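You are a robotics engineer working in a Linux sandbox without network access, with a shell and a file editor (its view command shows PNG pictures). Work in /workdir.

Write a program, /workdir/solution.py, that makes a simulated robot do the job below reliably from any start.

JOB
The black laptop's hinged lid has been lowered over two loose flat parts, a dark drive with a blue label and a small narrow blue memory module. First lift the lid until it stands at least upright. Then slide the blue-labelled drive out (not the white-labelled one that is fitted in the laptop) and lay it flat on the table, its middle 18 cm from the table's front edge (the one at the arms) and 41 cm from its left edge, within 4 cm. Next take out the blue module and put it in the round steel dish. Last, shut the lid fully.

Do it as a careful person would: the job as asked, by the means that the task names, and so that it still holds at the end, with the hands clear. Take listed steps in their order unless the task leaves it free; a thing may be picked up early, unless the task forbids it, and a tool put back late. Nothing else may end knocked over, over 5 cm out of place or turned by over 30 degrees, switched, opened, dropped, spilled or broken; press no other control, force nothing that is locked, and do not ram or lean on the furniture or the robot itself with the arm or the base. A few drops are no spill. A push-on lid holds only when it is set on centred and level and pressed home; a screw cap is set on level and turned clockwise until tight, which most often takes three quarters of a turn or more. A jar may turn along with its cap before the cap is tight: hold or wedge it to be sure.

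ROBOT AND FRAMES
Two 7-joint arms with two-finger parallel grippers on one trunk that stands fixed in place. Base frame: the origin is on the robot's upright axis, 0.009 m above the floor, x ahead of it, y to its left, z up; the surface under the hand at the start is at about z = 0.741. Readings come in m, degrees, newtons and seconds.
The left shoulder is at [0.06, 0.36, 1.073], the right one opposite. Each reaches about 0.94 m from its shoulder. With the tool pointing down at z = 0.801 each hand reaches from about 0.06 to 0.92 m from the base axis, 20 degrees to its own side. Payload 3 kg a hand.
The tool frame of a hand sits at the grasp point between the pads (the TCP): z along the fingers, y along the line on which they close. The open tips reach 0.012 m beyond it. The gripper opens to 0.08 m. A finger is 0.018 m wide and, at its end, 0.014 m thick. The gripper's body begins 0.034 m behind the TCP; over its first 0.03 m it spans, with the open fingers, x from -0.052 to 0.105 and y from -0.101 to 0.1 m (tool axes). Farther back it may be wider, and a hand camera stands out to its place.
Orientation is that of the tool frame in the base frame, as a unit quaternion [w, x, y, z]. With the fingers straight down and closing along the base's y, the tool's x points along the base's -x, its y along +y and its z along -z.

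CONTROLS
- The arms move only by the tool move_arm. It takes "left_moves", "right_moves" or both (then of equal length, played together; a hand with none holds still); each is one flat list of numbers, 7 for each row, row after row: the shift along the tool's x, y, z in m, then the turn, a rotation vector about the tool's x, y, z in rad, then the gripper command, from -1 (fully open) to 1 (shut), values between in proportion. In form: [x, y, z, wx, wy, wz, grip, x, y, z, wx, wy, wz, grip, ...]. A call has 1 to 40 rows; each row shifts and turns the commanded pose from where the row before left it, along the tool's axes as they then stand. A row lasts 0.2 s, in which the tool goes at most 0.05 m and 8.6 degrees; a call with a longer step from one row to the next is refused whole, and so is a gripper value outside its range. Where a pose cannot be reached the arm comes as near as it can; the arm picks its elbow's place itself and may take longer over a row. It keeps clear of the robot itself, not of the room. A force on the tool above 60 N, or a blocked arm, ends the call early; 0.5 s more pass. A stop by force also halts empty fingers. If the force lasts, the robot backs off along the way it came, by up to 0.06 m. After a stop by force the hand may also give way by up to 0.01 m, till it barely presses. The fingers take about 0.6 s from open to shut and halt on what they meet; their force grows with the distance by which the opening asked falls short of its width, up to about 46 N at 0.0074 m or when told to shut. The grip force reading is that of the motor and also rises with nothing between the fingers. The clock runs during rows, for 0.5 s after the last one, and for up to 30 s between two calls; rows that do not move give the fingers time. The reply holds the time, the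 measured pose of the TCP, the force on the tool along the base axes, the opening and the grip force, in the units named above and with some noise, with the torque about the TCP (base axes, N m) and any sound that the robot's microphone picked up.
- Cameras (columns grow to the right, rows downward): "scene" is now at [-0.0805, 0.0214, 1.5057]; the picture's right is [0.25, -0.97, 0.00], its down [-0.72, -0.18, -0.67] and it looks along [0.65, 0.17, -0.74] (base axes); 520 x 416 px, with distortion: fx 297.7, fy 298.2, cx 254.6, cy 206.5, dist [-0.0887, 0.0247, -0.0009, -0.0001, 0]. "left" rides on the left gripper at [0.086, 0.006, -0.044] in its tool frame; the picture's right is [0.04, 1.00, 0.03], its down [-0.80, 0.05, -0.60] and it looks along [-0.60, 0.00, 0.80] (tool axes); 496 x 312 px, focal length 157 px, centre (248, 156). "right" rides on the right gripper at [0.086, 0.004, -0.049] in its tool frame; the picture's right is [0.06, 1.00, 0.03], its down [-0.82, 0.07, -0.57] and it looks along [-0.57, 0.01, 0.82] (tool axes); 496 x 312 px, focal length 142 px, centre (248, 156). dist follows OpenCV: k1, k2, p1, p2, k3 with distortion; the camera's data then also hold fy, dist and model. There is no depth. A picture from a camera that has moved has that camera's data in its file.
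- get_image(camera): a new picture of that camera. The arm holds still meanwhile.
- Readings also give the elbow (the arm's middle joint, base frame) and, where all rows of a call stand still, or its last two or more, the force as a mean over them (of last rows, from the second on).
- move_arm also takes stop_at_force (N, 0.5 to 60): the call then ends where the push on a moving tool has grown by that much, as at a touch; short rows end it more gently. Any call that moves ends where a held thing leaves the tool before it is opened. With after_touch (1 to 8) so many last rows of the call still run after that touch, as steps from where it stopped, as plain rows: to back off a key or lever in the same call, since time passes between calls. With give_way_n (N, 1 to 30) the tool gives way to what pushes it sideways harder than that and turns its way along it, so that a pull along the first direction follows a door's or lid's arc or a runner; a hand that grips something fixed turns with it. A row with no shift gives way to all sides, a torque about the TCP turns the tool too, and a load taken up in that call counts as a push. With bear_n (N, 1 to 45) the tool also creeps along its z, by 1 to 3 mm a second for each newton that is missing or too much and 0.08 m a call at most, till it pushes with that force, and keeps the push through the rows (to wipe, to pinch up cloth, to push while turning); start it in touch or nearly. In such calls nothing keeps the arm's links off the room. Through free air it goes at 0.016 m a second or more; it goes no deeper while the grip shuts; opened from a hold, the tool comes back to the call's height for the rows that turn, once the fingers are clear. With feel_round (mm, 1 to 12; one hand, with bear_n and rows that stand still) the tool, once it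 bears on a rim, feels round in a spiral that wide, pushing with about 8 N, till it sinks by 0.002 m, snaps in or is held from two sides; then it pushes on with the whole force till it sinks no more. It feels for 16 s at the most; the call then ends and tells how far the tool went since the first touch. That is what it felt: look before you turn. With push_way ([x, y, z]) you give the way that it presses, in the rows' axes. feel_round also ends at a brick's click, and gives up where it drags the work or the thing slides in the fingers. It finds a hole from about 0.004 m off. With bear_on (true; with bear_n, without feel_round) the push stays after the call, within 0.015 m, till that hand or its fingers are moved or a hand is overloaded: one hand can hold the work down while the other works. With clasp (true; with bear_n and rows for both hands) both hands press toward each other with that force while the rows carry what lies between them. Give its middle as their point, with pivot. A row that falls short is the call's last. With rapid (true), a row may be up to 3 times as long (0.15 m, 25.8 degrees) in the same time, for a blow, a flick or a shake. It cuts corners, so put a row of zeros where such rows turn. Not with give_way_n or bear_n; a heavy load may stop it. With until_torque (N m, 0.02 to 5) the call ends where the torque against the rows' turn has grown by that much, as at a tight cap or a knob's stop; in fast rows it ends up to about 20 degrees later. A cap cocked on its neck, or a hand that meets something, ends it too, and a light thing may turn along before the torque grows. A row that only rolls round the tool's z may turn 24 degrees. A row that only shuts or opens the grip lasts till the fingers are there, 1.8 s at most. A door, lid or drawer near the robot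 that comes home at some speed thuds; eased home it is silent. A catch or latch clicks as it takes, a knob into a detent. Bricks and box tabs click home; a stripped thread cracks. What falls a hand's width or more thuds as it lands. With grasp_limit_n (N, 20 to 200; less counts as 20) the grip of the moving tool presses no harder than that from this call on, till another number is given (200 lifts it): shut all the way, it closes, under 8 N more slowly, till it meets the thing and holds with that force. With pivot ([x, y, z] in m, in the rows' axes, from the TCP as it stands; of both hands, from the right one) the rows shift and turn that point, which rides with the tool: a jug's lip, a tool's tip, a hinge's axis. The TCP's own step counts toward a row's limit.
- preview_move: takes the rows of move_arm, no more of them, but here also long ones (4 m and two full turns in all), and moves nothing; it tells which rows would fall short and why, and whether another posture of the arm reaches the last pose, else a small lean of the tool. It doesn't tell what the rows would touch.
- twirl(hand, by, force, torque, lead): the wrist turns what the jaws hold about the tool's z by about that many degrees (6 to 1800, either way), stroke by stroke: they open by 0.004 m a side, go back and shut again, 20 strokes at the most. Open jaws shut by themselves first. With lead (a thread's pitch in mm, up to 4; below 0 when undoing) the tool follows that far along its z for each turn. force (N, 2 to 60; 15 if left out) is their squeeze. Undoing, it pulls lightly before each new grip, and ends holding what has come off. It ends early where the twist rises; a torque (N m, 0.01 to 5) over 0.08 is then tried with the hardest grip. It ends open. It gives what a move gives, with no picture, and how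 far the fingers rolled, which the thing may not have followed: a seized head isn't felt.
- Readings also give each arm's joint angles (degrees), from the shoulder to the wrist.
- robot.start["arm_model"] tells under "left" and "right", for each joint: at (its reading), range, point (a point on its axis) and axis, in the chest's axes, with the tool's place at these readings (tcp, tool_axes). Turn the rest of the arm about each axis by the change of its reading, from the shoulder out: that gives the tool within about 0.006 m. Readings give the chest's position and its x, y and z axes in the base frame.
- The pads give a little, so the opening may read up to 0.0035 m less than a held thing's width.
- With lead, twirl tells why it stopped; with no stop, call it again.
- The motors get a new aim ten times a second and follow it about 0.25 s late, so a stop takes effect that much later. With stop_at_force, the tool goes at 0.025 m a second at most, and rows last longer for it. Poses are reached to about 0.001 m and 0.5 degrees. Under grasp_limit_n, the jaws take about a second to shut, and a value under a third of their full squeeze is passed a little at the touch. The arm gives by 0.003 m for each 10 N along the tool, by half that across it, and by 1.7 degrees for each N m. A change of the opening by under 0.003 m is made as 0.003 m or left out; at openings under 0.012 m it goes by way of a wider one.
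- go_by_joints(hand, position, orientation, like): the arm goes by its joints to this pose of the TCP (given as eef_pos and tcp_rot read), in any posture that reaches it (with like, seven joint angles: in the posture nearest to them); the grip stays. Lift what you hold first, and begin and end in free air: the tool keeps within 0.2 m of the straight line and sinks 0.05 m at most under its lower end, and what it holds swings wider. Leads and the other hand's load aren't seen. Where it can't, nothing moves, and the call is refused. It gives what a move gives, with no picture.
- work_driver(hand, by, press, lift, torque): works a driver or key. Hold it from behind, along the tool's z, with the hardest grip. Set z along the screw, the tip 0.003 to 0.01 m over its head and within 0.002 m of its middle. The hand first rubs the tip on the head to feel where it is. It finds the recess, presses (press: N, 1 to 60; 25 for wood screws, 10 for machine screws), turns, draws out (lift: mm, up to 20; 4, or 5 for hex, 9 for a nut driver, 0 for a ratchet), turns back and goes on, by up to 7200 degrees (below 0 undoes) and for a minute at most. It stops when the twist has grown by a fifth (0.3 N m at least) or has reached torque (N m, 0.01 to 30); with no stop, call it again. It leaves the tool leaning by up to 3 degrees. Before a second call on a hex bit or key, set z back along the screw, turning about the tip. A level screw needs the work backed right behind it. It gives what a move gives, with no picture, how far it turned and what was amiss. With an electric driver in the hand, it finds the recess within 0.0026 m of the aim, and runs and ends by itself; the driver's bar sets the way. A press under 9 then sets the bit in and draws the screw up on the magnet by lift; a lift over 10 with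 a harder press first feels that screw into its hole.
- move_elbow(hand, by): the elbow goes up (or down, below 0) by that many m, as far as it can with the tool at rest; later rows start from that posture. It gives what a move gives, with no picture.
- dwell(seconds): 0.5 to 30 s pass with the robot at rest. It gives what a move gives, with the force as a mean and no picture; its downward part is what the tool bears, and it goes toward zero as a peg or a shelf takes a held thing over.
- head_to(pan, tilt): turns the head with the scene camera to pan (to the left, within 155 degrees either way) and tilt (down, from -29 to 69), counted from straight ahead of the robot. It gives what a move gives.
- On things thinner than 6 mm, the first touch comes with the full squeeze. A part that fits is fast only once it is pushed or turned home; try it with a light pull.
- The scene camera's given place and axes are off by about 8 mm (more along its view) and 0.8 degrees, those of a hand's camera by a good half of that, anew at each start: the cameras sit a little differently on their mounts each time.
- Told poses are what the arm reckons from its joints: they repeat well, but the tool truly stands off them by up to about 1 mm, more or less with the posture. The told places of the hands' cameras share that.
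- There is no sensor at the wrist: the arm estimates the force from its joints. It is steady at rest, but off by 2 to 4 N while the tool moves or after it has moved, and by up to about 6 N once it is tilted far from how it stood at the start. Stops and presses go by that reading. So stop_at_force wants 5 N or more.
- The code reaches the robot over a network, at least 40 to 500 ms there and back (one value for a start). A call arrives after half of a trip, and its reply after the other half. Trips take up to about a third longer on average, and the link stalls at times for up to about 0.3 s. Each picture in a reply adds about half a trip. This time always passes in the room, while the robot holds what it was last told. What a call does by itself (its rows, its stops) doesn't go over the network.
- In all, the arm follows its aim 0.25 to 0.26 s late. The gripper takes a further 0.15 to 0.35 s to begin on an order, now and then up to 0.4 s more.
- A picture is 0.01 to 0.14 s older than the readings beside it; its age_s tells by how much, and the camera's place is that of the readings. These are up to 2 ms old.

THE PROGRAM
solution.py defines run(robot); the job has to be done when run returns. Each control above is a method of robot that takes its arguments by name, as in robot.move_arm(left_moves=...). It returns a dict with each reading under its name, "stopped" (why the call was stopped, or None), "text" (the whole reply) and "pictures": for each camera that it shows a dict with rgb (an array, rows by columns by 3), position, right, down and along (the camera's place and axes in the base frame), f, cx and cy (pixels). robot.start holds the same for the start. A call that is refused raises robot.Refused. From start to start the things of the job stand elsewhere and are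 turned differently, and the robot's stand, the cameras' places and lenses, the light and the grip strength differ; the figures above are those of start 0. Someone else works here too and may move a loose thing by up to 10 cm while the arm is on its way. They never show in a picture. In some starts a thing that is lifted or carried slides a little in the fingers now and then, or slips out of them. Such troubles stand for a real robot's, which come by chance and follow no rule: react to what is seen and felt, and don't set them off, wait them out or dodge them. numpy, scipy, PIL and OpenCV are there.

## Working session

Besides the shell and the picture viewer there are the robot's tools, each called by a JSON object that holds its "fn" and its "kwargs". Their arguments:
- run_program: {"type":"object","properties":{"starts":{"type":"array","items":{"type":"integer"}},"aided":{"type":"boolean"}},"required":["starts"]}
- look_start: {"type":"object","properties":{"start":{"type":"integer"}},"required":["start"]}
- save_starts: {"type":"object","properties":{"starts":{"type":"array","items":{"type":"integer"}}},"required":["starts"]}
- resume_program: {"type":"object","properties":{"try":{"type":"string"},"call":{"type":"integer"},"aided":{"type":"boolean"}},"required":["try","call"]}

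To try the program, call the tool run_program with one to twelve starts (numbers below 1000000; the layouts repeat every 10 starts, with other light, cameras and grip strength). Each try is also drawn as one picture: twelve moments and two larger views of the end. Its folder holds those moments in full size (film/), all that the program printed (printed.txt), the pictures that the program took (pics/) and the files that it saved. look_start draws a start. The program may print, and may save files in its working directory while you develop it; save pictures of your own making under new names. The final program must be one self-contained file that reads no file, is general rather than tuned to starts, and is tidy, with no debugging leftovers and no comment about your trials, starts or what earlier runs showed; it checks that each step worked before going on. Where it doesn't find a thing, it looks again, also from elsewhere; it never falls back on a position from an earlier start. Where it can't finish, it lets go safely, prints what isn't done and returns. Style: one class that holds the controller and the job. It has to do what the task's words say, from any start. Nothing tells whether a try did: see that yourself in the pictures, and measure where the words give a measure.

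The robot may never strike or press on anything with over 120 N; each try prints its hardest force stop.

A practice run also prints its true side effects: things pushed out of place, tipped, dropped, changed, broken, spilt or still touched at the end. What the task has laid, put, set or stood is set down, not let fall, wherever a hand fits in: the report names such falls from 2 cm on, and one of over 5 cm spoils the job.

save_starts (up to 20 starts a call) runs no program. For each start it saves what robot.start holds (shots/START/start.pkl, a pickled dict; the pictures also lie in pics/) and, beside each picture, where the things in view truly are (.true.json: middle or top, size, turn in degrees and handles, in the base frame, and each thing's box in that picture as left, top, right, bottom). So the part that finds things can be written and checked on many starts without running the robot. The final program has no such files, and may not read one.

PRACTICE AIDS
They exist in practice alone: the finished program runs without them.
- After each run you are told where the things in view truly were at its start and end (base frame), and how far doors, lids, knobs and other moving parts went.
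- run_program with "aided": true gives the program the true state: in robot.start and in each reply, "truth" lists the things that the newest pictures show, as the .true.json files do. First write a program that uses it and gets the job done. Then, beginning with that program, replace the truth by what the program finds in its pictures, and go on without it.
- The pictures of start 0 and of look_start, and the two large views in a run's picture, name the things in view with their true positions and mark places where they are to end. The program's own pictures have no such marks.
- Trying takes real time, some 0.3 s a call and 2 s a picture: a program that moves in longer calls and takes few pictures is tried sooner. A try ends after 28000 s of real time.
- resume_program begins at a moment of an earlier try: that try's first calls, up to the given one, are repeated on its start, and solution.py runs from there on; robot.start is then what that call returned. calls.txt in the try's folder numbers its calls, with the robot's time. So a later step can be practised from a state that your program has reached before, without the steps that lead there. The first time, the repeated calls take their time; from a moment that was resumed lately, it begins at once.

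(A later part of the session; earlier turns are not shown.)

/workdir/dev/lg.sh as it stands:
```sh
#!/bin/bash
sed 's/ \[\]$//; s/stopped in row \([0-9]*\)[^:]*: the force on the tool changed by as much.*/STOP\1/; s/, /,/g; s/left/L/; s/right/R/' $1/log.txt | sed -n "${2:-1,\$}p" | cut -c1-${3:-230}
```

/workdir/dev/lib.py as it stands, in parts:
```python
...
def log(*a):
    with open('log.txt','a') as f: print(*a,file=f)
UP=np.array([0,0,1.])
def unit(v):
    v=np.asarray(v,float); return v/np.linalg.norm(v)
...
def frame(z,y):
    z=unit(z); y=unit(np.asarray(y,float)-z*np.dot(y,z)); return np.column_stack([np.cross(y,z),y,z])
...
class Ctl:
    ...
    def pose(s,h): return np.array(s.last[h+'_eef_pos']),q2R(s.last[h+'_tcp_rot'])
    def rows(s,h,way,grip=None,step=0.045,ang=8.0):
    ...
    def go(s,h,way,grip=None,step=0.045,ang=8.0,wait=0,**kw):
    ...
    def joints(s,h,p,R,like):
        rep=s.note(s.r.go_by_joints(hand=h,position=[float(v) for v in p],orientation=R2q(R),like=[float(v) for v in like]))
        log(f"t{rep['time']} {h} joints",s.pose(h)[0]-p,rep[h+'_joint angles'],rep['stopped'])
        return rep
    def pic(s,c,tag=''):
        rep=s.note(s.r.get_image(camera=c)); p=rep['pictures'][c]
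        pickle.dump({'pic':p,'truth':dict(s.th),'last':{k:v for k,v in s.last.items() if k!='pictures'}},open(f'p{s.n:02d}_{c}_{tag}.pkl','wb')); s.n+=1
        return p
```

View /workdir/dev/m.png

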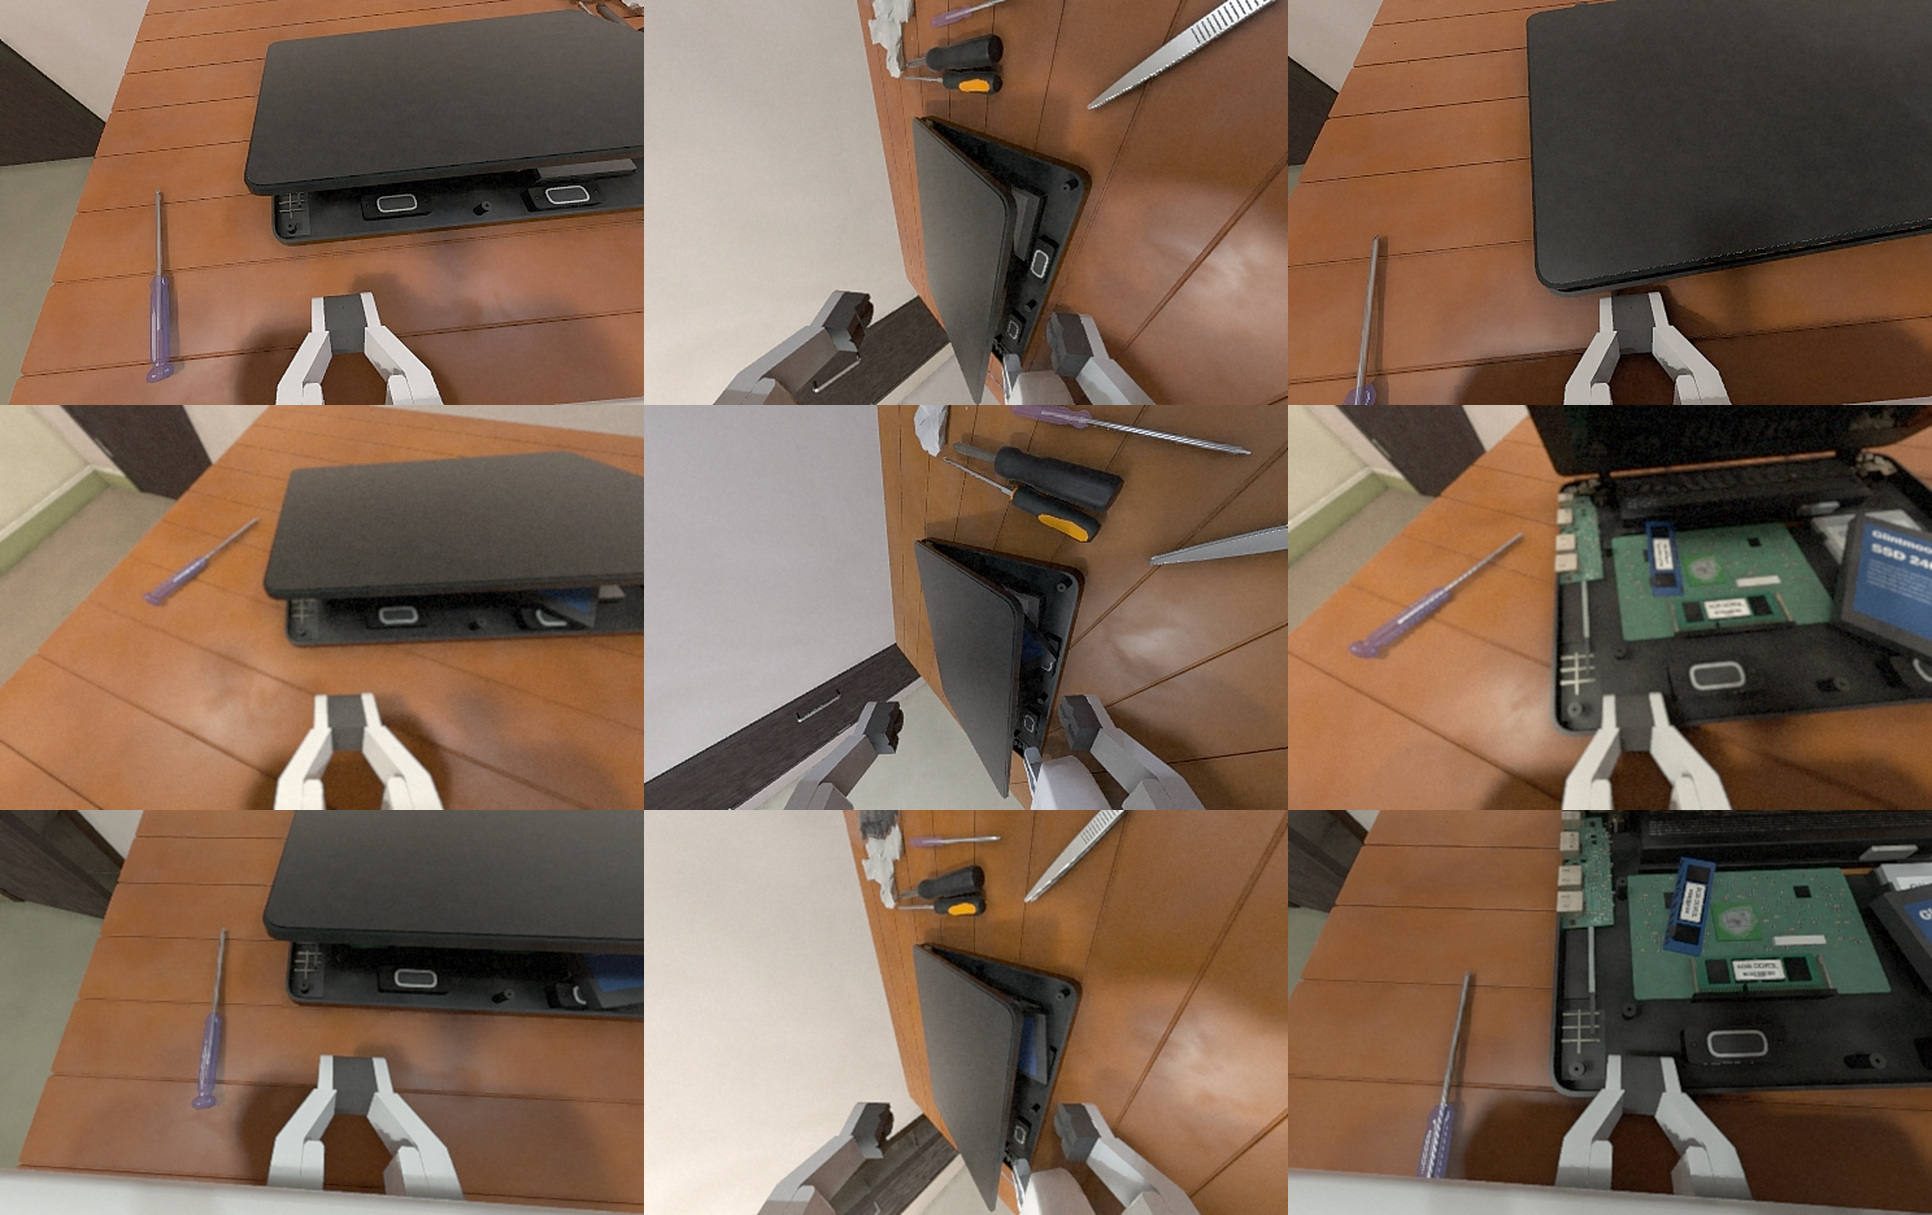

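```bash
cd /workdir; for s in 7 5 8 4; do echo == $s; bash dev/lg.sh runs/007_start$s 11,24 150; done; python - <<'E'
import pickle,glob,numpy as np
for d in sorted(glob.glob('runs/00[67]_*')):
    T=pickle.load(open(sorted(glob.glob(d+'/p*.pkl'))[-1],'rb'))['truth']
    print(d[9:],[ (T[k]['size'] if k in T else None) for k in ('opened laptop','solid state drive','blue memory module','steel screw dish','hard drive')])
print([(k,v.get('size'),v.get('foot_top_z')) for k,v in T.items()])
E
```

```text
== 7
    laptop 15.0 [0.878,0.05,0.766] [0.01,1.0,0.0]
t28.9 L joints [ 0.0007  0.     -0.    ] [8.6,9.5,10.7,131.7,-130.3,21.3,-38.0] None
t30.5 L p [0.63   0.1621 0.8068] err ([-0.7,-0.4,-0.5],0.1) F [-0.1,-1.9,1.5] w 0.0 36.1 q [5,32,15,123,-145,34,-26]  
    prehold 15.0 [0.878,0.05,0.766] [0.01,1.0,0.0]
t32.6 L p [0.6796 0.1623 0.7877] err ([-1.1,0.3,0.4],0.3) F [-1.2,-1.8,1.2] w 0.0 36.7 q [5,40,14,112,-145,30,-30]  
t34.8 L p [0.6817 0.1632 0.7756] err ([1.0,1.2,10.3],0.1) F [0.8,0.3,2.9] w 0.0 35.9 q [5,42,14,111,-146,32,-29] STOP7
t36.6 L p [0.6832 0.1621 0.7742] err None F [0.61,0.41,12.33] w 0.0 36.4 q [5,42,14,111,-146,32,-28]  
t41.1 R p [ 0.6708 -0.063   0.8709] err ([-0.4,-0.1,-0.8],0.4) F [0.9,-2.7,0.0] w 0.0801 0.0 q [71,47,-52,117,-44,-11,-2]  
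    prelift 14.7 [0.878,0.05,0.766] [0.01,1.0,0.0]
t43.1 R p [ 0.7133 -0.0631  0.8294] err ([-0.3,0.3,0.2],0.3) F [-0.6,-2.0,-0.6] w 0.0801 0.0 q [62,55,-47,106,-42,-11,-2]  
t48.7 R p [ 0.8195 -0.0643  0.9684] err ([-0.2,0.1,0.7],0.5) F [-0.61,-2.09,-1.79] w 0.0801 0.0 q [34,42,-17,88,-36,12,-32]  thud,thud ['heard: thud,t
    half 0.2 [0.903,0.062,0.766] [-0.06,1.0,0.0]
t54.0 R p [ 0.4196 -0.3608  1.0775] err ([-0.4,-0.8,-1.5],0.3) F [0.4,-1.5,0.6] w 0.0801 0.0 q [4,-34,-4,150,-2,64,2]  
t57.2 L p [0.5966 0.1615 0.9714] err ([-4.1,-1.3,-5.9],0.8) F [0.7,-1.4,0.3] w 0.0 35.5 q [6,6,13,133,-126,20,-42]  
== 5
    laptop 15.0 [0.843,0.113,0.769] [-0.38,0.93,0.0]
t23.8 L joints [ 0.0002  0.0002 -0.0003] [11.7,7.1,24.3,136.8,-91.3,45.7,-47.7] None
t25.3 L p [0.5717 0.1215 0.8103] err ([0.3,0.6,-0.0],0.4) F [1.2,4.1,-2.7] w 0.0 35.9 q [10,31,24,128,-110,53,-32]   ['stops so far: 1,the hardest at 
    prehold 15.0 [0.843,0.113,0.769] [-0.38,0.93,0.0]
t27.5 L p [0.6172 0.1382 0.7911] err ([-0.5,-1.6,0.8],0.4) F [-0.5,5.3,-1.7] w 0.0 35.6 q [8,36,21,122,-115,50,-33]   ['stops so far: 1,the hardest at
t29.6 L p [0.6184 0.1399 0.7779] err ([0.7,0.1,9.6],0.4) F [3.5,4.2,-3.6] w 0.0 35.4 q [9,38,20,121,-116,51,-32] STOP7
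t31.1 L p [0.62   0.1401 0.7766] err None F [5.2,7.22,12.94] w 0.0 35.5 q [9,39,20,120,-116,52,-32]   ['stops so far: 1,the hardest at 60 N']
t35.9 R p [ 0.6965 -0.0715  0.8753] err ([0.4,-0.2,0.6],0.2) F [0.6,0.9,-1.7] w 0.0801 0.1 q [28,37,-3,118,3,-20,-89]   ['stops so far: 1,the hardest 
    prelift 14.7 [0.843,0.112,0.769] [-0.38,0.93,0.0]
t37.6 R p [ 0.735  -0.0551  0.8317] err ([-0.4,0.1,-0.5],0.4) F [1.4,0.6,-2.1] w 0.0801 0.0 q [28,48,-3,106,3,-19,-88]   ['stops so far: 1,the hardest
t42.9 R p [ 0.8301 -0.0132  0.9634] err ([-3.5,1.9,-7.3],0.7) F [-5.6,2.77,-13.73] w 0.0801 0.4 q [28,47,-4,82,5,7,-91]   ['stops so far: 1,the hardes
    half 59.3 [0.846,0.125,0.769] [-0.43,0.9,0.0]
t48.3 R p [ 0.4206 -0.3598  1.0845] err ([0.6,0.2,2.5],0.8) F [-0.6,-0.3,-1.6] w 0.0801 0.1 q [10,-35,-9,150,-6,64,5]   ['stops so far: 1,the hardest 
t51.3 L p [0.5418 0.1093 0.9735] err ([-1.9,-0.2,-6.8],0.9) F [3.0,6.5,-3.4] w 0.0 36.1 q [9,4,27,137,-86,45,-53]   ['stops so far: 1,the hardest at 6
== 8
    laptop 15.0 [0.865,0.027,0.764] [-0.02,1.0,0.0]
t25.6 L joints [-0.0004  0.0005 -0.0004] [10.2,9.0,13.9,133.5,-122.3,25.6,-41.4] None
t27.0 L p [0.6145 0.131  0.8062] err ([0.1,-1.0,0.9],0.3) F [-2.2,1.2,1.5] w 0.0 47.2 q [8,32,16,124,-138,37,-29]  
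    prehold 15.0 [0.865,0.027,0.764] [-0.02,1.0,0.0]
t28.5 L p [0.6643 0.1332 0.7846] err ([-0.1,0.2,-0.7],0.4) F [-2.4,0.2,2.2] w 0.0 46.9 q [8,40,14,114,-140,34,-31]  
t30.4 L p [0.6653 0.1335 0.7735] err ([0.9,0.5,10.2],0.5) F [-2.8,0.7,3.3] w 0.0 46.4 q [8,41,14,113,-140,35,-30] STOP7
t32.0 L p [0.6671 0.133  0.7718] err None F [-0.39,1.17,11.77] w 0.0 46.5 q [8,42,14,112,-140,35,-30]  
t36.1 R p [ 0.6617 -0.0914  0.8711] err ([0.0,0.7,1.4],0.2) F [0.3,1.6,-1.3] w 0.08 0.0 q [72,47,-56,122,-38,-17,-10]  
    prelift 14.7 [0.865,0.027,0.764] [-0.02,1.0,0.0]
t37.6 R p [ 0.7035 -0.0916  0.8265] err ([-0.6,-0.4,-0.7],0.2) F [0.6,3.1,-0.6] w 0.08 0.1 q [63,55,-49,112,-36,-17,-10]  
t43.0 R p [ 0.8075 -0.0864  0.9636] err ([-2.7,2.7,-2.1],0.2) F [-6.36,5.49,-7.56] w 0.08 0.1 q [33,40,-18,94,-37,7,-33]  
    half 58.7 [0.875,0.042,0.764] [-0.1,0.99,0.0]
t48.4 R p [ 0.4223 -0.3615  1.0782] err ([2.3,-1.5,1.2],0.6) F [0.0,0.8,0.2] w 0.08 0.0 q [0,-34,0,150,-1,63,0]  
t51.4 L p [0.5825 0.1323 0.9706] err ([-1.9,0.9,-4.7],0.6) F [0.5,0.6,2.4] w 0.0 46.6 q [9,6,14,134,-117,23,-48]  
== 4
    laptop 15.0 [0.831,0.005,0.766] [-0.18,0.98,0.0]
t26.9 L joints [-0.0001  0.0002  0.0006] [22.8,8.2,15.1,135.1,-98.5,39.2,-47.7] None
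t28.4 L p [0.5659 0.0679 0.807 ] err ([-0.9,-0.4,-0.3],0.1) F [-0.2,0.0,1.8] w 0.0 41.3 q [27,30,9,125,-115,44,-30]  
    prehold 15.0 [0.831,0.005,0.766] [-0.18,0.98,0.0]
t30.1 L p [0.6163 0.078  0.7866] err ([0.3,0.7,-0.7],0.3) F [0.1,-1.1,1.8] w 0.0 40.8 q [25,37,7,117,-118,40,-32]  
t32.2 L p [0.617  0.0767 0.7741] err ([1.0,-0.6,8.8],0.2) F [3.0,-0.1,4.0] w 0.0 40.5 q [25,39,7,116,-119,41,-30] STOP7
t33.9 L p [0.618  0.0768 0.7732] err None F [3.42,0.41,12.83] w 0.0 41.3 q [25,39,7,116,-120,41,-30]  
t38.4 R p [ 0.6497 -0.1449  0.8722] err ([0.2,0.4,0.5],0.2) F [0.4,-2.1,1.6] w 0.0801 0.1 q [50,34,-31,133,-6,-27,-63]  
    prelift 14.7 [0.83,0.005,0.766] [-0.18,0.98,0.0]
t40.1 R p [ 0.6907 -0.1378  0.8292] err ([-0.5,-0.2,-0.0],0.4) F [1.8,-1.9,0.3] w 0.0801 0.0 q [44,44,-26,122,-8,-27,-60]  
t45.6 R p [ 0.7948 -0.1183  0.9671] err ([-0.8,0.1,-0.6],0.1) F [-2.59,0.13,-3.83] w 0.0801 0.4 q [28,36,-14,103,-15,-2,-64]  
    half 64.4 [0.831,0.006,0.766] [-0.19,0.98,0.0]
t50.7 R p [ 0.4203 -0.3595  1.0785] err ([0.3,0.5,-0.5],0.3) F [3.5,0.5,-0.2] w 0.0801 0.2 q [0,-34,0,150,0,64,0]  
t53.8 L p [0.5352 0.0632 0.9732] err ([-2.1,0.3,-4.1],0.4) F [1.0,0.2,-0.8] w 0.0 40.9 q [27,4,11,136,-94,38,-53]  
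start2 [[0.302, 0.204, 0.014], [0.07, 0.1, 0.007], [0.068, 0.022, 0.003], [0.118, 0.115, 0.023], [0.07, 0.1, 0.007]]
start3 [[0.302, 0.204, 0.014], [0.07, 0.1, 0.007], [0.068, 0.022, 0.003], [0.118, 0.115, 0.023], [0.07, 0.1, 0.007]]
start1 [[0.302, 0.204, 0.014], [0.07, 0.1, 0.007], [0.068, 0.022, 0.003], [0.118, 0.115, 0.023], [0.07, 0.1, 0.007]]
start10 [[0.302, 0.204, 0.014], [0.07, 0.1, 0.007], [0.068, 0.022, 0.003], [0.118, 0.115, 0.023], [0.07, 0.1, 0.007]]
start4 [[0.302, 0.204, 0.014], [0.07, 0.1, 0.007], [0.068, 0.022, 0.003], [0.118, 0.115, 0.023], [0.07, 0.1, 0.007]]
start5 [[0.302, 0.204, 0.014], [0.07, 0.1, 0.007], [0.068, 0.022, 0.003], [0.118, 0.115, 0.023], [0.07, 0.1, 0.007]]
start6 [[0.302, 0.204, 0.014], [0.07, 0.1, 0.007], [0.068, 0.022, 0.003], [0.118, 0.115, 0.023], [0.07, 0.1, 0.007]]
start7 [[0.302, 0.204, 0.014], [0.07, 0.1, 0.007], [0.068, 0.022, 0.003], [0.118, 0.115, 0.023], [0.07, 0.1, 0.007]]
start8 [[0.302, 0.204, 0.014], [0.07, 0.1, 0.007], [0.068, 0.022, 0.003], [0.118, 0.115, 0.023], [0.07, 0.1, 0.007]]
start9 [[0.302, 0.204, 0.014], [0.07, 0.1, 0.007], [0.068, 0.022, 0.003], [0.118, 0.115, 0.023], [0.07, 0.1, 0.007]]
[('laptop screen lid', None, None), ('solid state drive', [0.07, 0.1, 0.007], [0.753, 0.76]), ('table front strip', [1.24, 0.22], None), ('steel screw dish', [0.118, 0.115, 0.023], [0.743, 0.765]), ('clear purple screwdriver', [0.135, 0.014, 0.014], [0.739, 0.757]), ('left laptop speaker', [0.05, 0.018, 0.008], [0.745, 0.753]), ('green socket board', [0.031, 0.091, 0.007], [0.748, 0.755]), ('memory module', [0.068, 0.022, 0.003], [0.749, 0.751]), ('tweezer leaf', None, None), ('steel tweezers', [0.125, 0.008, 0.001], [0.743, 0.744]), ('right laptop speaker', [0.05, 0.016, 0.008], [0.745, 0.753]), ('yellow-capped precision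 screwdriver', [0.105, 0.011, 0.011], [0.742, 0.754]), ('hard drive', [0.07, 0.1, 0.007], [0.746, 0.753]), ('long black and orange screwdriver', [0.151, 0.016, 0.016], [0.743, 0.759]), ('thick black screwdriver', [0.136, 0.019, 0.019], [0.743, 0.762]), ('slim pink screwdriver', [0.124, 0.008, 0.008], [0.743, 0.75]), ('opened laptop', [0.302, 0.204, 0.014], [0.743, 0.757]), ('blue memory module', [0.068, 0.022, 0.003], [0.749, 0.754]), ('keyboard ribbon end', None, None), ('keyboard ribbon fold', None, None), ('laptop battery', [0.204, 0.049, 0.011], [0.746, 0.757]), ('crumpled tissue', None, None), ('clear scrap bag', None, None), ('screwdriver bit', [0.016, 0.004, 0.004], [0.743, 0.746])]
```

```bash
cd /workdir; cat > dev/e5.py <<'E'
def run(robot):
    np.set_printoptions(precision=4,suppress=True,linewidth=200)
    c=Ctl(robot)
    S={'left':1,'right':-1}
    SH={h:np.array([.06,.36*S[h],1.07]) for h in S}
    def lap():
        lid=c.th['laptop screen lid']; ax=unit(lid['axis']); return ax,np.array(lid['pivot']),np.cross(ax,UP)
    ax,H,back=lap(); zt=H[2]-0.017
    n='left' if np.linalg.norm(H+0.1*ax-SH['left'])<np.linalg.norm(H-0.1*ax-SH['right']) else 'right'
    f='right' if n=='left' else 'left'
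    def P(h,a,t,f=-1,w=0.04,lat=0.122,out=0.,ins=0.016):
        z=back*np.sin(np.radians(t))-UP*np.cos(np.radians(t)); u=np.cross(z,ax)
        e=-back*np.cos(np.radians(a))+UP*np.sin(np.radians(a)); nn=np.cross(ax,e)
        edge=H+S[h]*lat*ax+0.198*e+(0.007 if f>0 else 0)*nn
        tip=edge+ins*(z if (t-(90-a))*f>0 else -e)
        return tip-(0.012+out)*z-f*w*u, frame(z,u*S[h])
    def show(cam,tag):
        c.pic(cam,tag); l=c.th['laptop screen lid']; log('   ',tag,l['now'],l['pivot'],l['axis'],c.last['left_ft_force'],c.last['right_ft_force'])
    Rd=frame(-UP,ax); R0=frame(-UP,[0,1,0])
    home={h:(np.array([0.42,0.36*S[h],zt+0.33]),R0) for h in S}
    robot.head_to(pan=8,tilt=50)
    for h in S: c.go(h,[home[h]])
    show('scene','first')
    c.go('right',[([0.45,-0.1,zt+0.08],R0)]); c.pic('right','calib')
    c.go('right',[([0.45,-0.1,zt+0.025],R0)])
    c.go('right',[([0.45,-0.1,zt],R0)],step=0.0012,stop_at_force=6); c.go('right',[],wait=2); log('table',zt,c.th['table front strip']['top'])
    c.go('right',[([0.45,-0.1,zt+0.1],R0),home['right']])
    c.go('left',[([0.33,0.2,zt+0.3],R0)]); c.pic('left','corner')
    c.go('left',[([0.42,-0.08,zt+0.2],R0),([0.42,-0.08,zt+0.08],R0)]); c.pic('left','calib')
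    c.go('left',[([0.42,-0.08,zt+0.2],R0),home['left']])
    c.go(n,[(H-0.22*back+0.21*UP,Rd)]); show(n,'laptop')
    ax,H,back=lap()
    t=np.radians(55); Rh=frame(back*np.sin(t)-UP*np.cos(t),-ax)
    rim=H-0.190*back+S[n]*0.066*ax-0.003*UP
    ph=rim-Rh@[-0.009,0,0.012]
    c.joints(n,ph-0.08*back+0.17*UP,Rh,[20,20,15,125,-110,45,-35])
    c.go(n,[(ph-0.05*back+0.03*UP,Rh)])
    show(n,'prehold')
    c.go(n,[(ph-0.02*back+0.012*UP,Rh),(ph+0.006*UP,Rh)],step=0.02)
    c.go(n,[(ph-0.012*UP,Rh)],step=0.0015,stop_at_force=6); log('tip',(c.pose(n)[0]-ph)[2])
    p,R=c.pose(n)
    c.go(n,[],wait=8,bear_n=25,push_way=[float(v) for v in R.T@-UP],bear_on=True); show(n,'held')
    ax,H,back=lap()
    c.go(f,[(H-0.27*back+0.2*UP+S[f]*0.22*ax,P(f,0,0)[1]),P(f,10,47,out=0.06)]); show(f,'prelift')
    c.go(f,[P(f,10,47,ins=.021)],step=0.02)
    ins=lambda a: np.interp(a,[10,65],[.021,.011])
    for A in (range(15,31,5),range(35,51,5),range(55,66,5)):
        c.go(f,[P(f,a,47,ins=ins(a)) for a in A],step=0.01,wait=2); show(n,'half')
    c.go(f,[P(f,60,47,ins=.011),P(f,60,47,out=0.05),(H-0.24*back+0.25*UP+S[f]*0.25*ax,P(f,0,10)[1]),home[f]])
    c.go(n,[(ph+0.025*UP,Rh),(ph-0.08*back+0.2*UP,Rh)],step=0.02)
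    c.joints(n,H-0.25*back+0.25*UP+S[n]*0.22*ax,P(n,0,20)[1],[15,25,0,110,-20,35,-45]); show(n,'between')
    ax,H,back=lap()
    def hold():
        Rd=frame(-UP+0.1*back,ax)
        rim=H-0.196*back+S[f]*0.066*ax-0.003*UP
        c.go(f,[(rim+0.12*UP-0.05*back,Rd),(rim+0.05*UP,Rd)],grip=-1.); show(f,'hold2')
        c.go(f,[(rim+0.018*UP,Rd)])
        c.go(f,[(rim,Rd)],step=0.0015,stop_at_force=6); log('tip',(c.pose(f)[0]-rim)[2]-0.012)
        c.go(f,[],wait=8,bear_n=25,bear_on=True,push_way=[float(v) for v in Rd.T@unit(-UP-0.2*back)]); show(f,'held2')
        return rim,Rd
    rim,Rk=hold()
    ax,H,back=lap()
    c.go(n,[P(n,57,45,w=.02,out=0.06)],grip=0.); show(n,'prepush')
    ins=lambda a: np.interp(a,[57,105],[.012,.019])
    c.go(n,[P(n,57,45,w=.02,ins=.012)])
    for A in (range(60,81,5),range(85,106,5)):
        c.go(n,[P(n,a,45,w=.02,ins=ins(a)) for a in A],step=0.01,wait=2); show(f,'pushed')
    p,R=c.pose(n)
    c.go(n,[(p-0.01*back,R),(p+0.05*UP-0.04*back,R),home[n]],grip=-1.)
    c.go(f,[(rim+0.06*UP,Rk),(rim+0.15*UP-0.05*back,Rk),home[f]]); show('scene','open')
    ax,H,back=lap(); Rd=frame(-UP,ax)
    st=c.th['table front strip']; a=np.radians(st['yaw']+90); dd=np.array([np.cos(a),np.sin(a),0])
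    goal=np.array(st['top'])+0.051*dd+0.304*np.cross(UP,dd)
    def near(p): return min(S,key=lambda h:np.linalg.norm(SH[h]-p))
    # drive
    d=c.th['solid state drive']; h=near(np.array(d['centre']))
    c.go(h,[(H-0.19*back+0.14*UP,Rd)],grip=-1.); show(h,'inside')
    def dpose():
        d=c.th['solid state drive']; p=np.array(d['centre']); a=np.radians(d['yaw']); y=np.array([np.cos(a),np.sin(a),0])
        R=max((frame(-UP,y),frame(-UP,-y)),key=lambda R:R[:,0]@(SH[h]-p)); log(d)
        return np.r_[p[:2],zt+0.011+0.012],R
    p,R=dpose()
    c.go(h,[(H-0.19*back+0.14*UP,R),(p+0.045*UP,R)]); show(h,'drive'); p,R=dpose()
    c.go(h,[(p+0.012*UP,R)]); show(h,'drive2')
    c.go(h,[(p,R)],step=0.002,stop_at_force=7)
    c.go(h,[],grip=1.,wait=3,grasp_limit_n=30); show(h,'gripped')
    c.go(h,[(p+0.011*UP,R)],step=0.005)
    out=p+0.011*UP-back*(0.27+(p-H)@back)
    c.go(h,[(out,R),(np.r_[goal[:2],zt+0.025],R)],step=0.02); show(h,'carried')
    c.go(h,[(np.r_[goal[:2],zt+0.005],R)],step=0.0012,stop_at_force=6)
    c.go(h,[],grip=-1.,wait=2)
    c.go(h,[(np.r_[goal[:2],zt+0.1],R)]); show(h,'placed'); log(goal,c.th['solid state drive'])
    c.go(h,[(np.r_[goal[:2],zt+0.2],R0),home[h]])
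    # module
    m=c.th['blue memory module']; h=near(np.array(m['centre']))
    c.go(h,[(H-0.19*back+0.14*UP+0.03*ax,Rd)],grip=0.); show(h,'inside2')
    def mpose(t):
        m=c.th['blue memory module']; p=np.array(m['centre']); a=np.radians(m['yaw']); l=np.array([np.cos(a),np.sin(a),0]); l*=np.sign(l@(p-SH[h]))
        R=frame(-UP+l*np.tan(np.radians(t)),np.cross(UP,l))
        return np.r_[p[:2],zt+0.006]-R@[0.009*(t>0),0,0.012]-0.009*(t>0)*l,R
    for t in (0,4,8,12,16,20):
        p,R=mpose(t)
        rep=robot.preview_move(**{h+'_moves':[float(v) for r in c.rows(h,[(p+0.04*UP+0.005*back,R),(p+0.005*back,R)],step=1,ang=180) for v in r]}); log(t,rep['text'])
        if 'every row' in rep['text']: break
    c.go(h,[(p+0.04*UP,R)]); show(h,'module'); p,R=mpose(t); log(c.th['blue memory module'])
    c.go(h,[(p+0.008*UP,R)]); show(h,'module2')
    c.go(h,[(p-0.004*UP,R)],step=0.001,stop_at_force=6); log('tip',(c.pose(h)[0]-p)[2])
    c.go(h,[],grip=1.,wait=3,grasp_limit_n=20); show(h,'mgripped'); log(c.th['blue memory module'])
    c.go(h,[(p+0.015*UP,R)],step=0.005); show(h,'mlifted'); log(c.th['blue memory module'])
    out=p+0.018*UP-back*(0.22+(p-H)@back)
    D=np.array(c.th['steel screw dish']['centre'])
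    c.go(h,[(out,R),(out+0.01*UP,R),(np.r_[D[:2],out[2]+0.01],R)],step=0.02); show(h,'dish')
    D=np.array(c.th['steel screw dish']['centre'])
    c.go(h,[(np.r_[D[:2],out[2]+0.01],R),(np.r_[D[:2],p[2]+0.005],R)])
    c.go(h,[(np.r_[D[:2],p[2]-0.012],R)],step=0.001,stop_at_force=6); log('tip',(c.pose(h)[0]-p)[2])
    c.go(h,[],grip=0.1,wait=2)
    c.go(h,[(np.r_[D[:2],zt+0.1],R)]); show(h,'mplaced'); log(c.th['blue memory module'],c.th['steel screw dish'])
    c.go(h,[(np.r_[D[:2],zt+0.2],R0),home[h]],grip=-1.)
    # shut
    c.go(n,[(H-0.25*back+0.25*UP+S[n]*0.22*ax,P(n,0,10)[1])],grip=-1.); show(n,'between2')
    ax,H,back=lap()
    rim,Rk=hold()
    ax,H,back=lap()
    a0=c.th['laptop screen lid']['now']
    p,R=P(n,a0+3,30,f=1)
    c.go(n,[(p+0.08*UP-0.06*back,R)]); show(n,'preshut')
    c.go(n,[(p+0.03*UP-0.01*back,R)])
    c.go(n,[(p,R)],step=0.01)
    c.go(n,[P(n,a,30,f=1) for a in np.linspace(a0,60,10)],step=0.012,wait=2); show(n,'halfshut')
    c.go(f,[(rim+0.05*UP,Rk),(rim+0.1*UP-0.08*back+S[f]*0.05*ax,Rk),home[f]])
    c.go(n,[P(n,a,np.interp(a,[20,57],[5,30]),f=1) for a in np.linspace(55,7,10)],step=0.012,wait=2)
    c.go(n,[P(n,-3,5,f=1)],step=0.002,stop_at_force=12); show(n,'shut')
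    p,R=c.pose(n)
    c.go(n,[(p+0.1*UP,R),(H-0.22*back+0.21*UP,Rd)]); show(n,'end')
    c.go(n,[home[n]]); show('scene','end')
E
cat dev/lib.py dev/e5.py > solution.py; sed -i "s/| sed -n/| sed \"s\/ \\\\\\\\['stops so far.*\/\/\" | sed -n/" dev/lg.sh; cat dev/lg.sh
```

```text
#!/bin/bash
sed 's/ \[\]$//; s/stopped in row \([0-9]*\)[^:]*: the force on the tool changed by as much.*/STOP\1/; s/, /,/g; s/left/L/; s/right/R/' $1/log.txt | sed "s/ \\['stops so far.*//" | sed -n "${2:-1,\$}p" | cut -c1-${3:-230}
```

{"fn": "run_program", "kwargs": {"starts": [5,7], "aided": true}}

```text
start 5: the program ran to its end; ended at 181 s after 112 calls; force stops 0; side effects: none; picture: runs/008_start5/film.png
truly, at the start (base frame, m): laptop screen lid middle [0.757, 0.078, 0.797], turned to 15.0 degrees (shut 0.0, open 130.0); solid state drive middle [0.746, -0.006, 0.766], turned -105.0 degrees; table front strip top [0.395, -0.325, 0.752], turned -90.0 degrees; steel screw dish middle [0.435, 0.113, 0.763], turned 167.0 degrees; tweezer leaf middle [0.645, -0.176, 0.757], turned to -0.0 degrees (shut 0.0, open 3.0); steel tweezers middle [0.649, -0.172, 0.752], turned 47.0 degrees; clear purple screwdriver middle [0.661, 0.292, 0.757], turned -19.0 degrees; green socket board middle [0.738, 0.216, 0.761], turned -68.0 degrees; right laptop speaker middle [0.695, -0.012, 0.758], turned -68.0 degrees; yellow-capped precision screwdriver middle [0.724, -0.23, 0.757], turned 35.0 degrees; long black and orange screwdriver middle [0.799, -0.124, 0.76], turned 2.0 degrees; thick black screwdriver middle [0.795, -0.141, 0.761], turned 6.0 degrees; left laptop speaker middle [0.656, 0.102, 0.758], turned -68.0 degrees; memory module middle [0.7, 0.098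, 0.759], turned -68.0 degrees; slim pink screwdriver middle [0.756, -0.173, 0.755], turned -176.0 degrees; hard drive middle [0.765, -0.011, 0.758], turned -68.0 degrees
truly, at the end (base frame, m): laptop screen lid middle [0.754, 0.078, 0.772], turned to -0.0 degrees (shut 0.0, open 130.0); solid state drive middle [0.446, -0.019, 0.755], turned -105.0 degrees; table front strip top [0.395, -0.325, 0.752], turned -90.0 degrees; blue memory module middle [0.435, 0.112, 0.757], turned 17.0 degrees; steel screw dish middle [0.435, 0.113, 0.763], turned 167.0 degrees; clear purple screwdriver middle [0.661, 0.292, 0.757], turned -19.0 degrees; old laptop keyboard middle [0.604, -0.522, 0.755], turned -81.0 degrees; laptop top case middle [0.61, -0.52, 0.756], turned -81.0 degrees; silver foil tape middle [0.639, -0.538, 0.758], turned to -0.0 degrees (shut 0.0, open 150.0); keyboard ribbon fold middle [0.682, -0.498, 0.768], turned to -1.6 degrees (shut 0.0, open 80.0); tweezer leaf middle [0.645, -0.176, 0.757], turned to -0.0 degrees (shut 0.0, open 3.0); keyboard ribbon end middle [0.696, -0.493, 0.773], turned to -0.0 degrees (shut 0.0, open 80.0); steel tweezers middle [0.649, -0.172, 0.752], turned 47.0 degrees
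truly, parts that move: laptop screen lid turns from 0 (shut) to 130 (open) degrees: 15 at the start, -0 to 104.8 on the way, -0 at the end; tweezer leaf turns from 0 (shut) to 3 (open) degrees: -0 at the start, -0 to -0 on the way, -0 at the end; silver foil tape turns from 0 (shut) to 150 (open) degrees: -0 at the start, -0 to -0 on the way, -0 at the end; keyboard ribbon root turns from 0 (shut) to 80 (open) degrees: -1.8 at the start, -1.8 to -1.8 on the way, -1.8 at the end; keyboard ribbon fold turns from 0 (shut) to 80 (open) degrees: -1.6 at the start, -1.6 to -1.6 on the way, -1.6 at the end; keyboard ribbon end turns from 0 (shut) to 80 (open) degrees: -0 at the start, -0 to -0 on the way, -0 at the end

start 7: the program ran to its end; ended at 221 s after 112 calls; force stops 0; side effects: none; picture: runs/008_start7/film.png
truly, at the start (base frame, m): laptop screen lid middle [0.785, 0.051, 0.795], turned to 15.0 degrees (shut 0.0, open 130.0); solid state drive middle [0.761, -0.022, 0.762], turned -167.0 degrees; table front strip top [0.434, -0.339, 0.749], turned -90.0 degrees; steel screw dish middle [0.486, 0.148, 0.76], turned 171.0 degrees; clear purple screwdriver middle [0.675, 0.286, 0.754], turned 12.0 degrees; tweezer leaf middle [0.643, -0.182, 0.754], turned to -0.0 degrees (shut 0.0, open 3.0); steel tweezers middle [0.647, -0.178, 0.75], turned 44.0 degrees; right laptop speaker middle [0.693, -0.008, 0.756], turned -91.0 degrees
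truly, at the end (base frame, m): laptop screen lid middle [0.795, 0.051, 0.77], turned to -0.0 degrees (shut 0.0, open 130.0); solid state drive middle [0.58, -0.019, 0.752], turned -170.0 degrees; table front strip top [0.434, -0.339, 0.749], turned -90.0 degrees; blue memory module middle [0.487, 0.148, 0.754], turned -9.0 degrees; steel screw dish middle [0.487, 0.148, 0.76], turned 171.0 degrees; clear purple screwdriver middle [0.675, 0.286, 0.754], turned 12.0 degrees; old laptop keyboard middle [0.647, -0.522, 0.752], turned -66.0 degrees; tweezer leaf middle [0.643, -0.182, 0.754], turned to -0.0 degrees (shut 0.0, open 3.0); steel tweezers middle [0.647, -0.178, 0.75], turned 44.0 degrees; laptop top case middle [0.653, -0.518, 0.753], turned -66.0 degrees; keyboard ribbon fold middle [0.716, -0.478, 0.765], turned to -1.6 degrees (shut 0.0, open 80.0); keyboard ribbon end middle [0.729, -0.47, 0.771], turned to -0.0 degrees (shut 0.0, open 80.0); silver foil tape middle [0.685, -0.528, 0.755], turned to -0.0 degrees (shut 0.0, open 150.0)
truly, parts that move: laptop screen lid turns from 0 (shut) to 130 (open) degrees: 15 at the start, -0 to 98.6 on the way, -0 at the end; tweezer leaf turns from 0 (shut) to 3 (open) degrees: -0 at the start, -0 to -0 on the way, -0 at the end; keyboard ribbon fold turns from 0 (shut) to 80 (open) degrees: -1.6 at the start, -1.6 to -1.6 on the way, -1.6 at the end; keyboard ribbon end turns from 0 (shut) to 80 (open) degrees: -0 at the start, -0 to -0 on the way, -0 at the end; keyboard ribbon root turns from 0 (shut) to 80 (open) degrees: -1.8 at the start, -1.8 to -1.8 on the way, -1.8 at the end; silver foil tape turns from 0 (shut) to 150 (open) degrees: -0 at the start, -0 to -0 on the way, -0 at the end
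```

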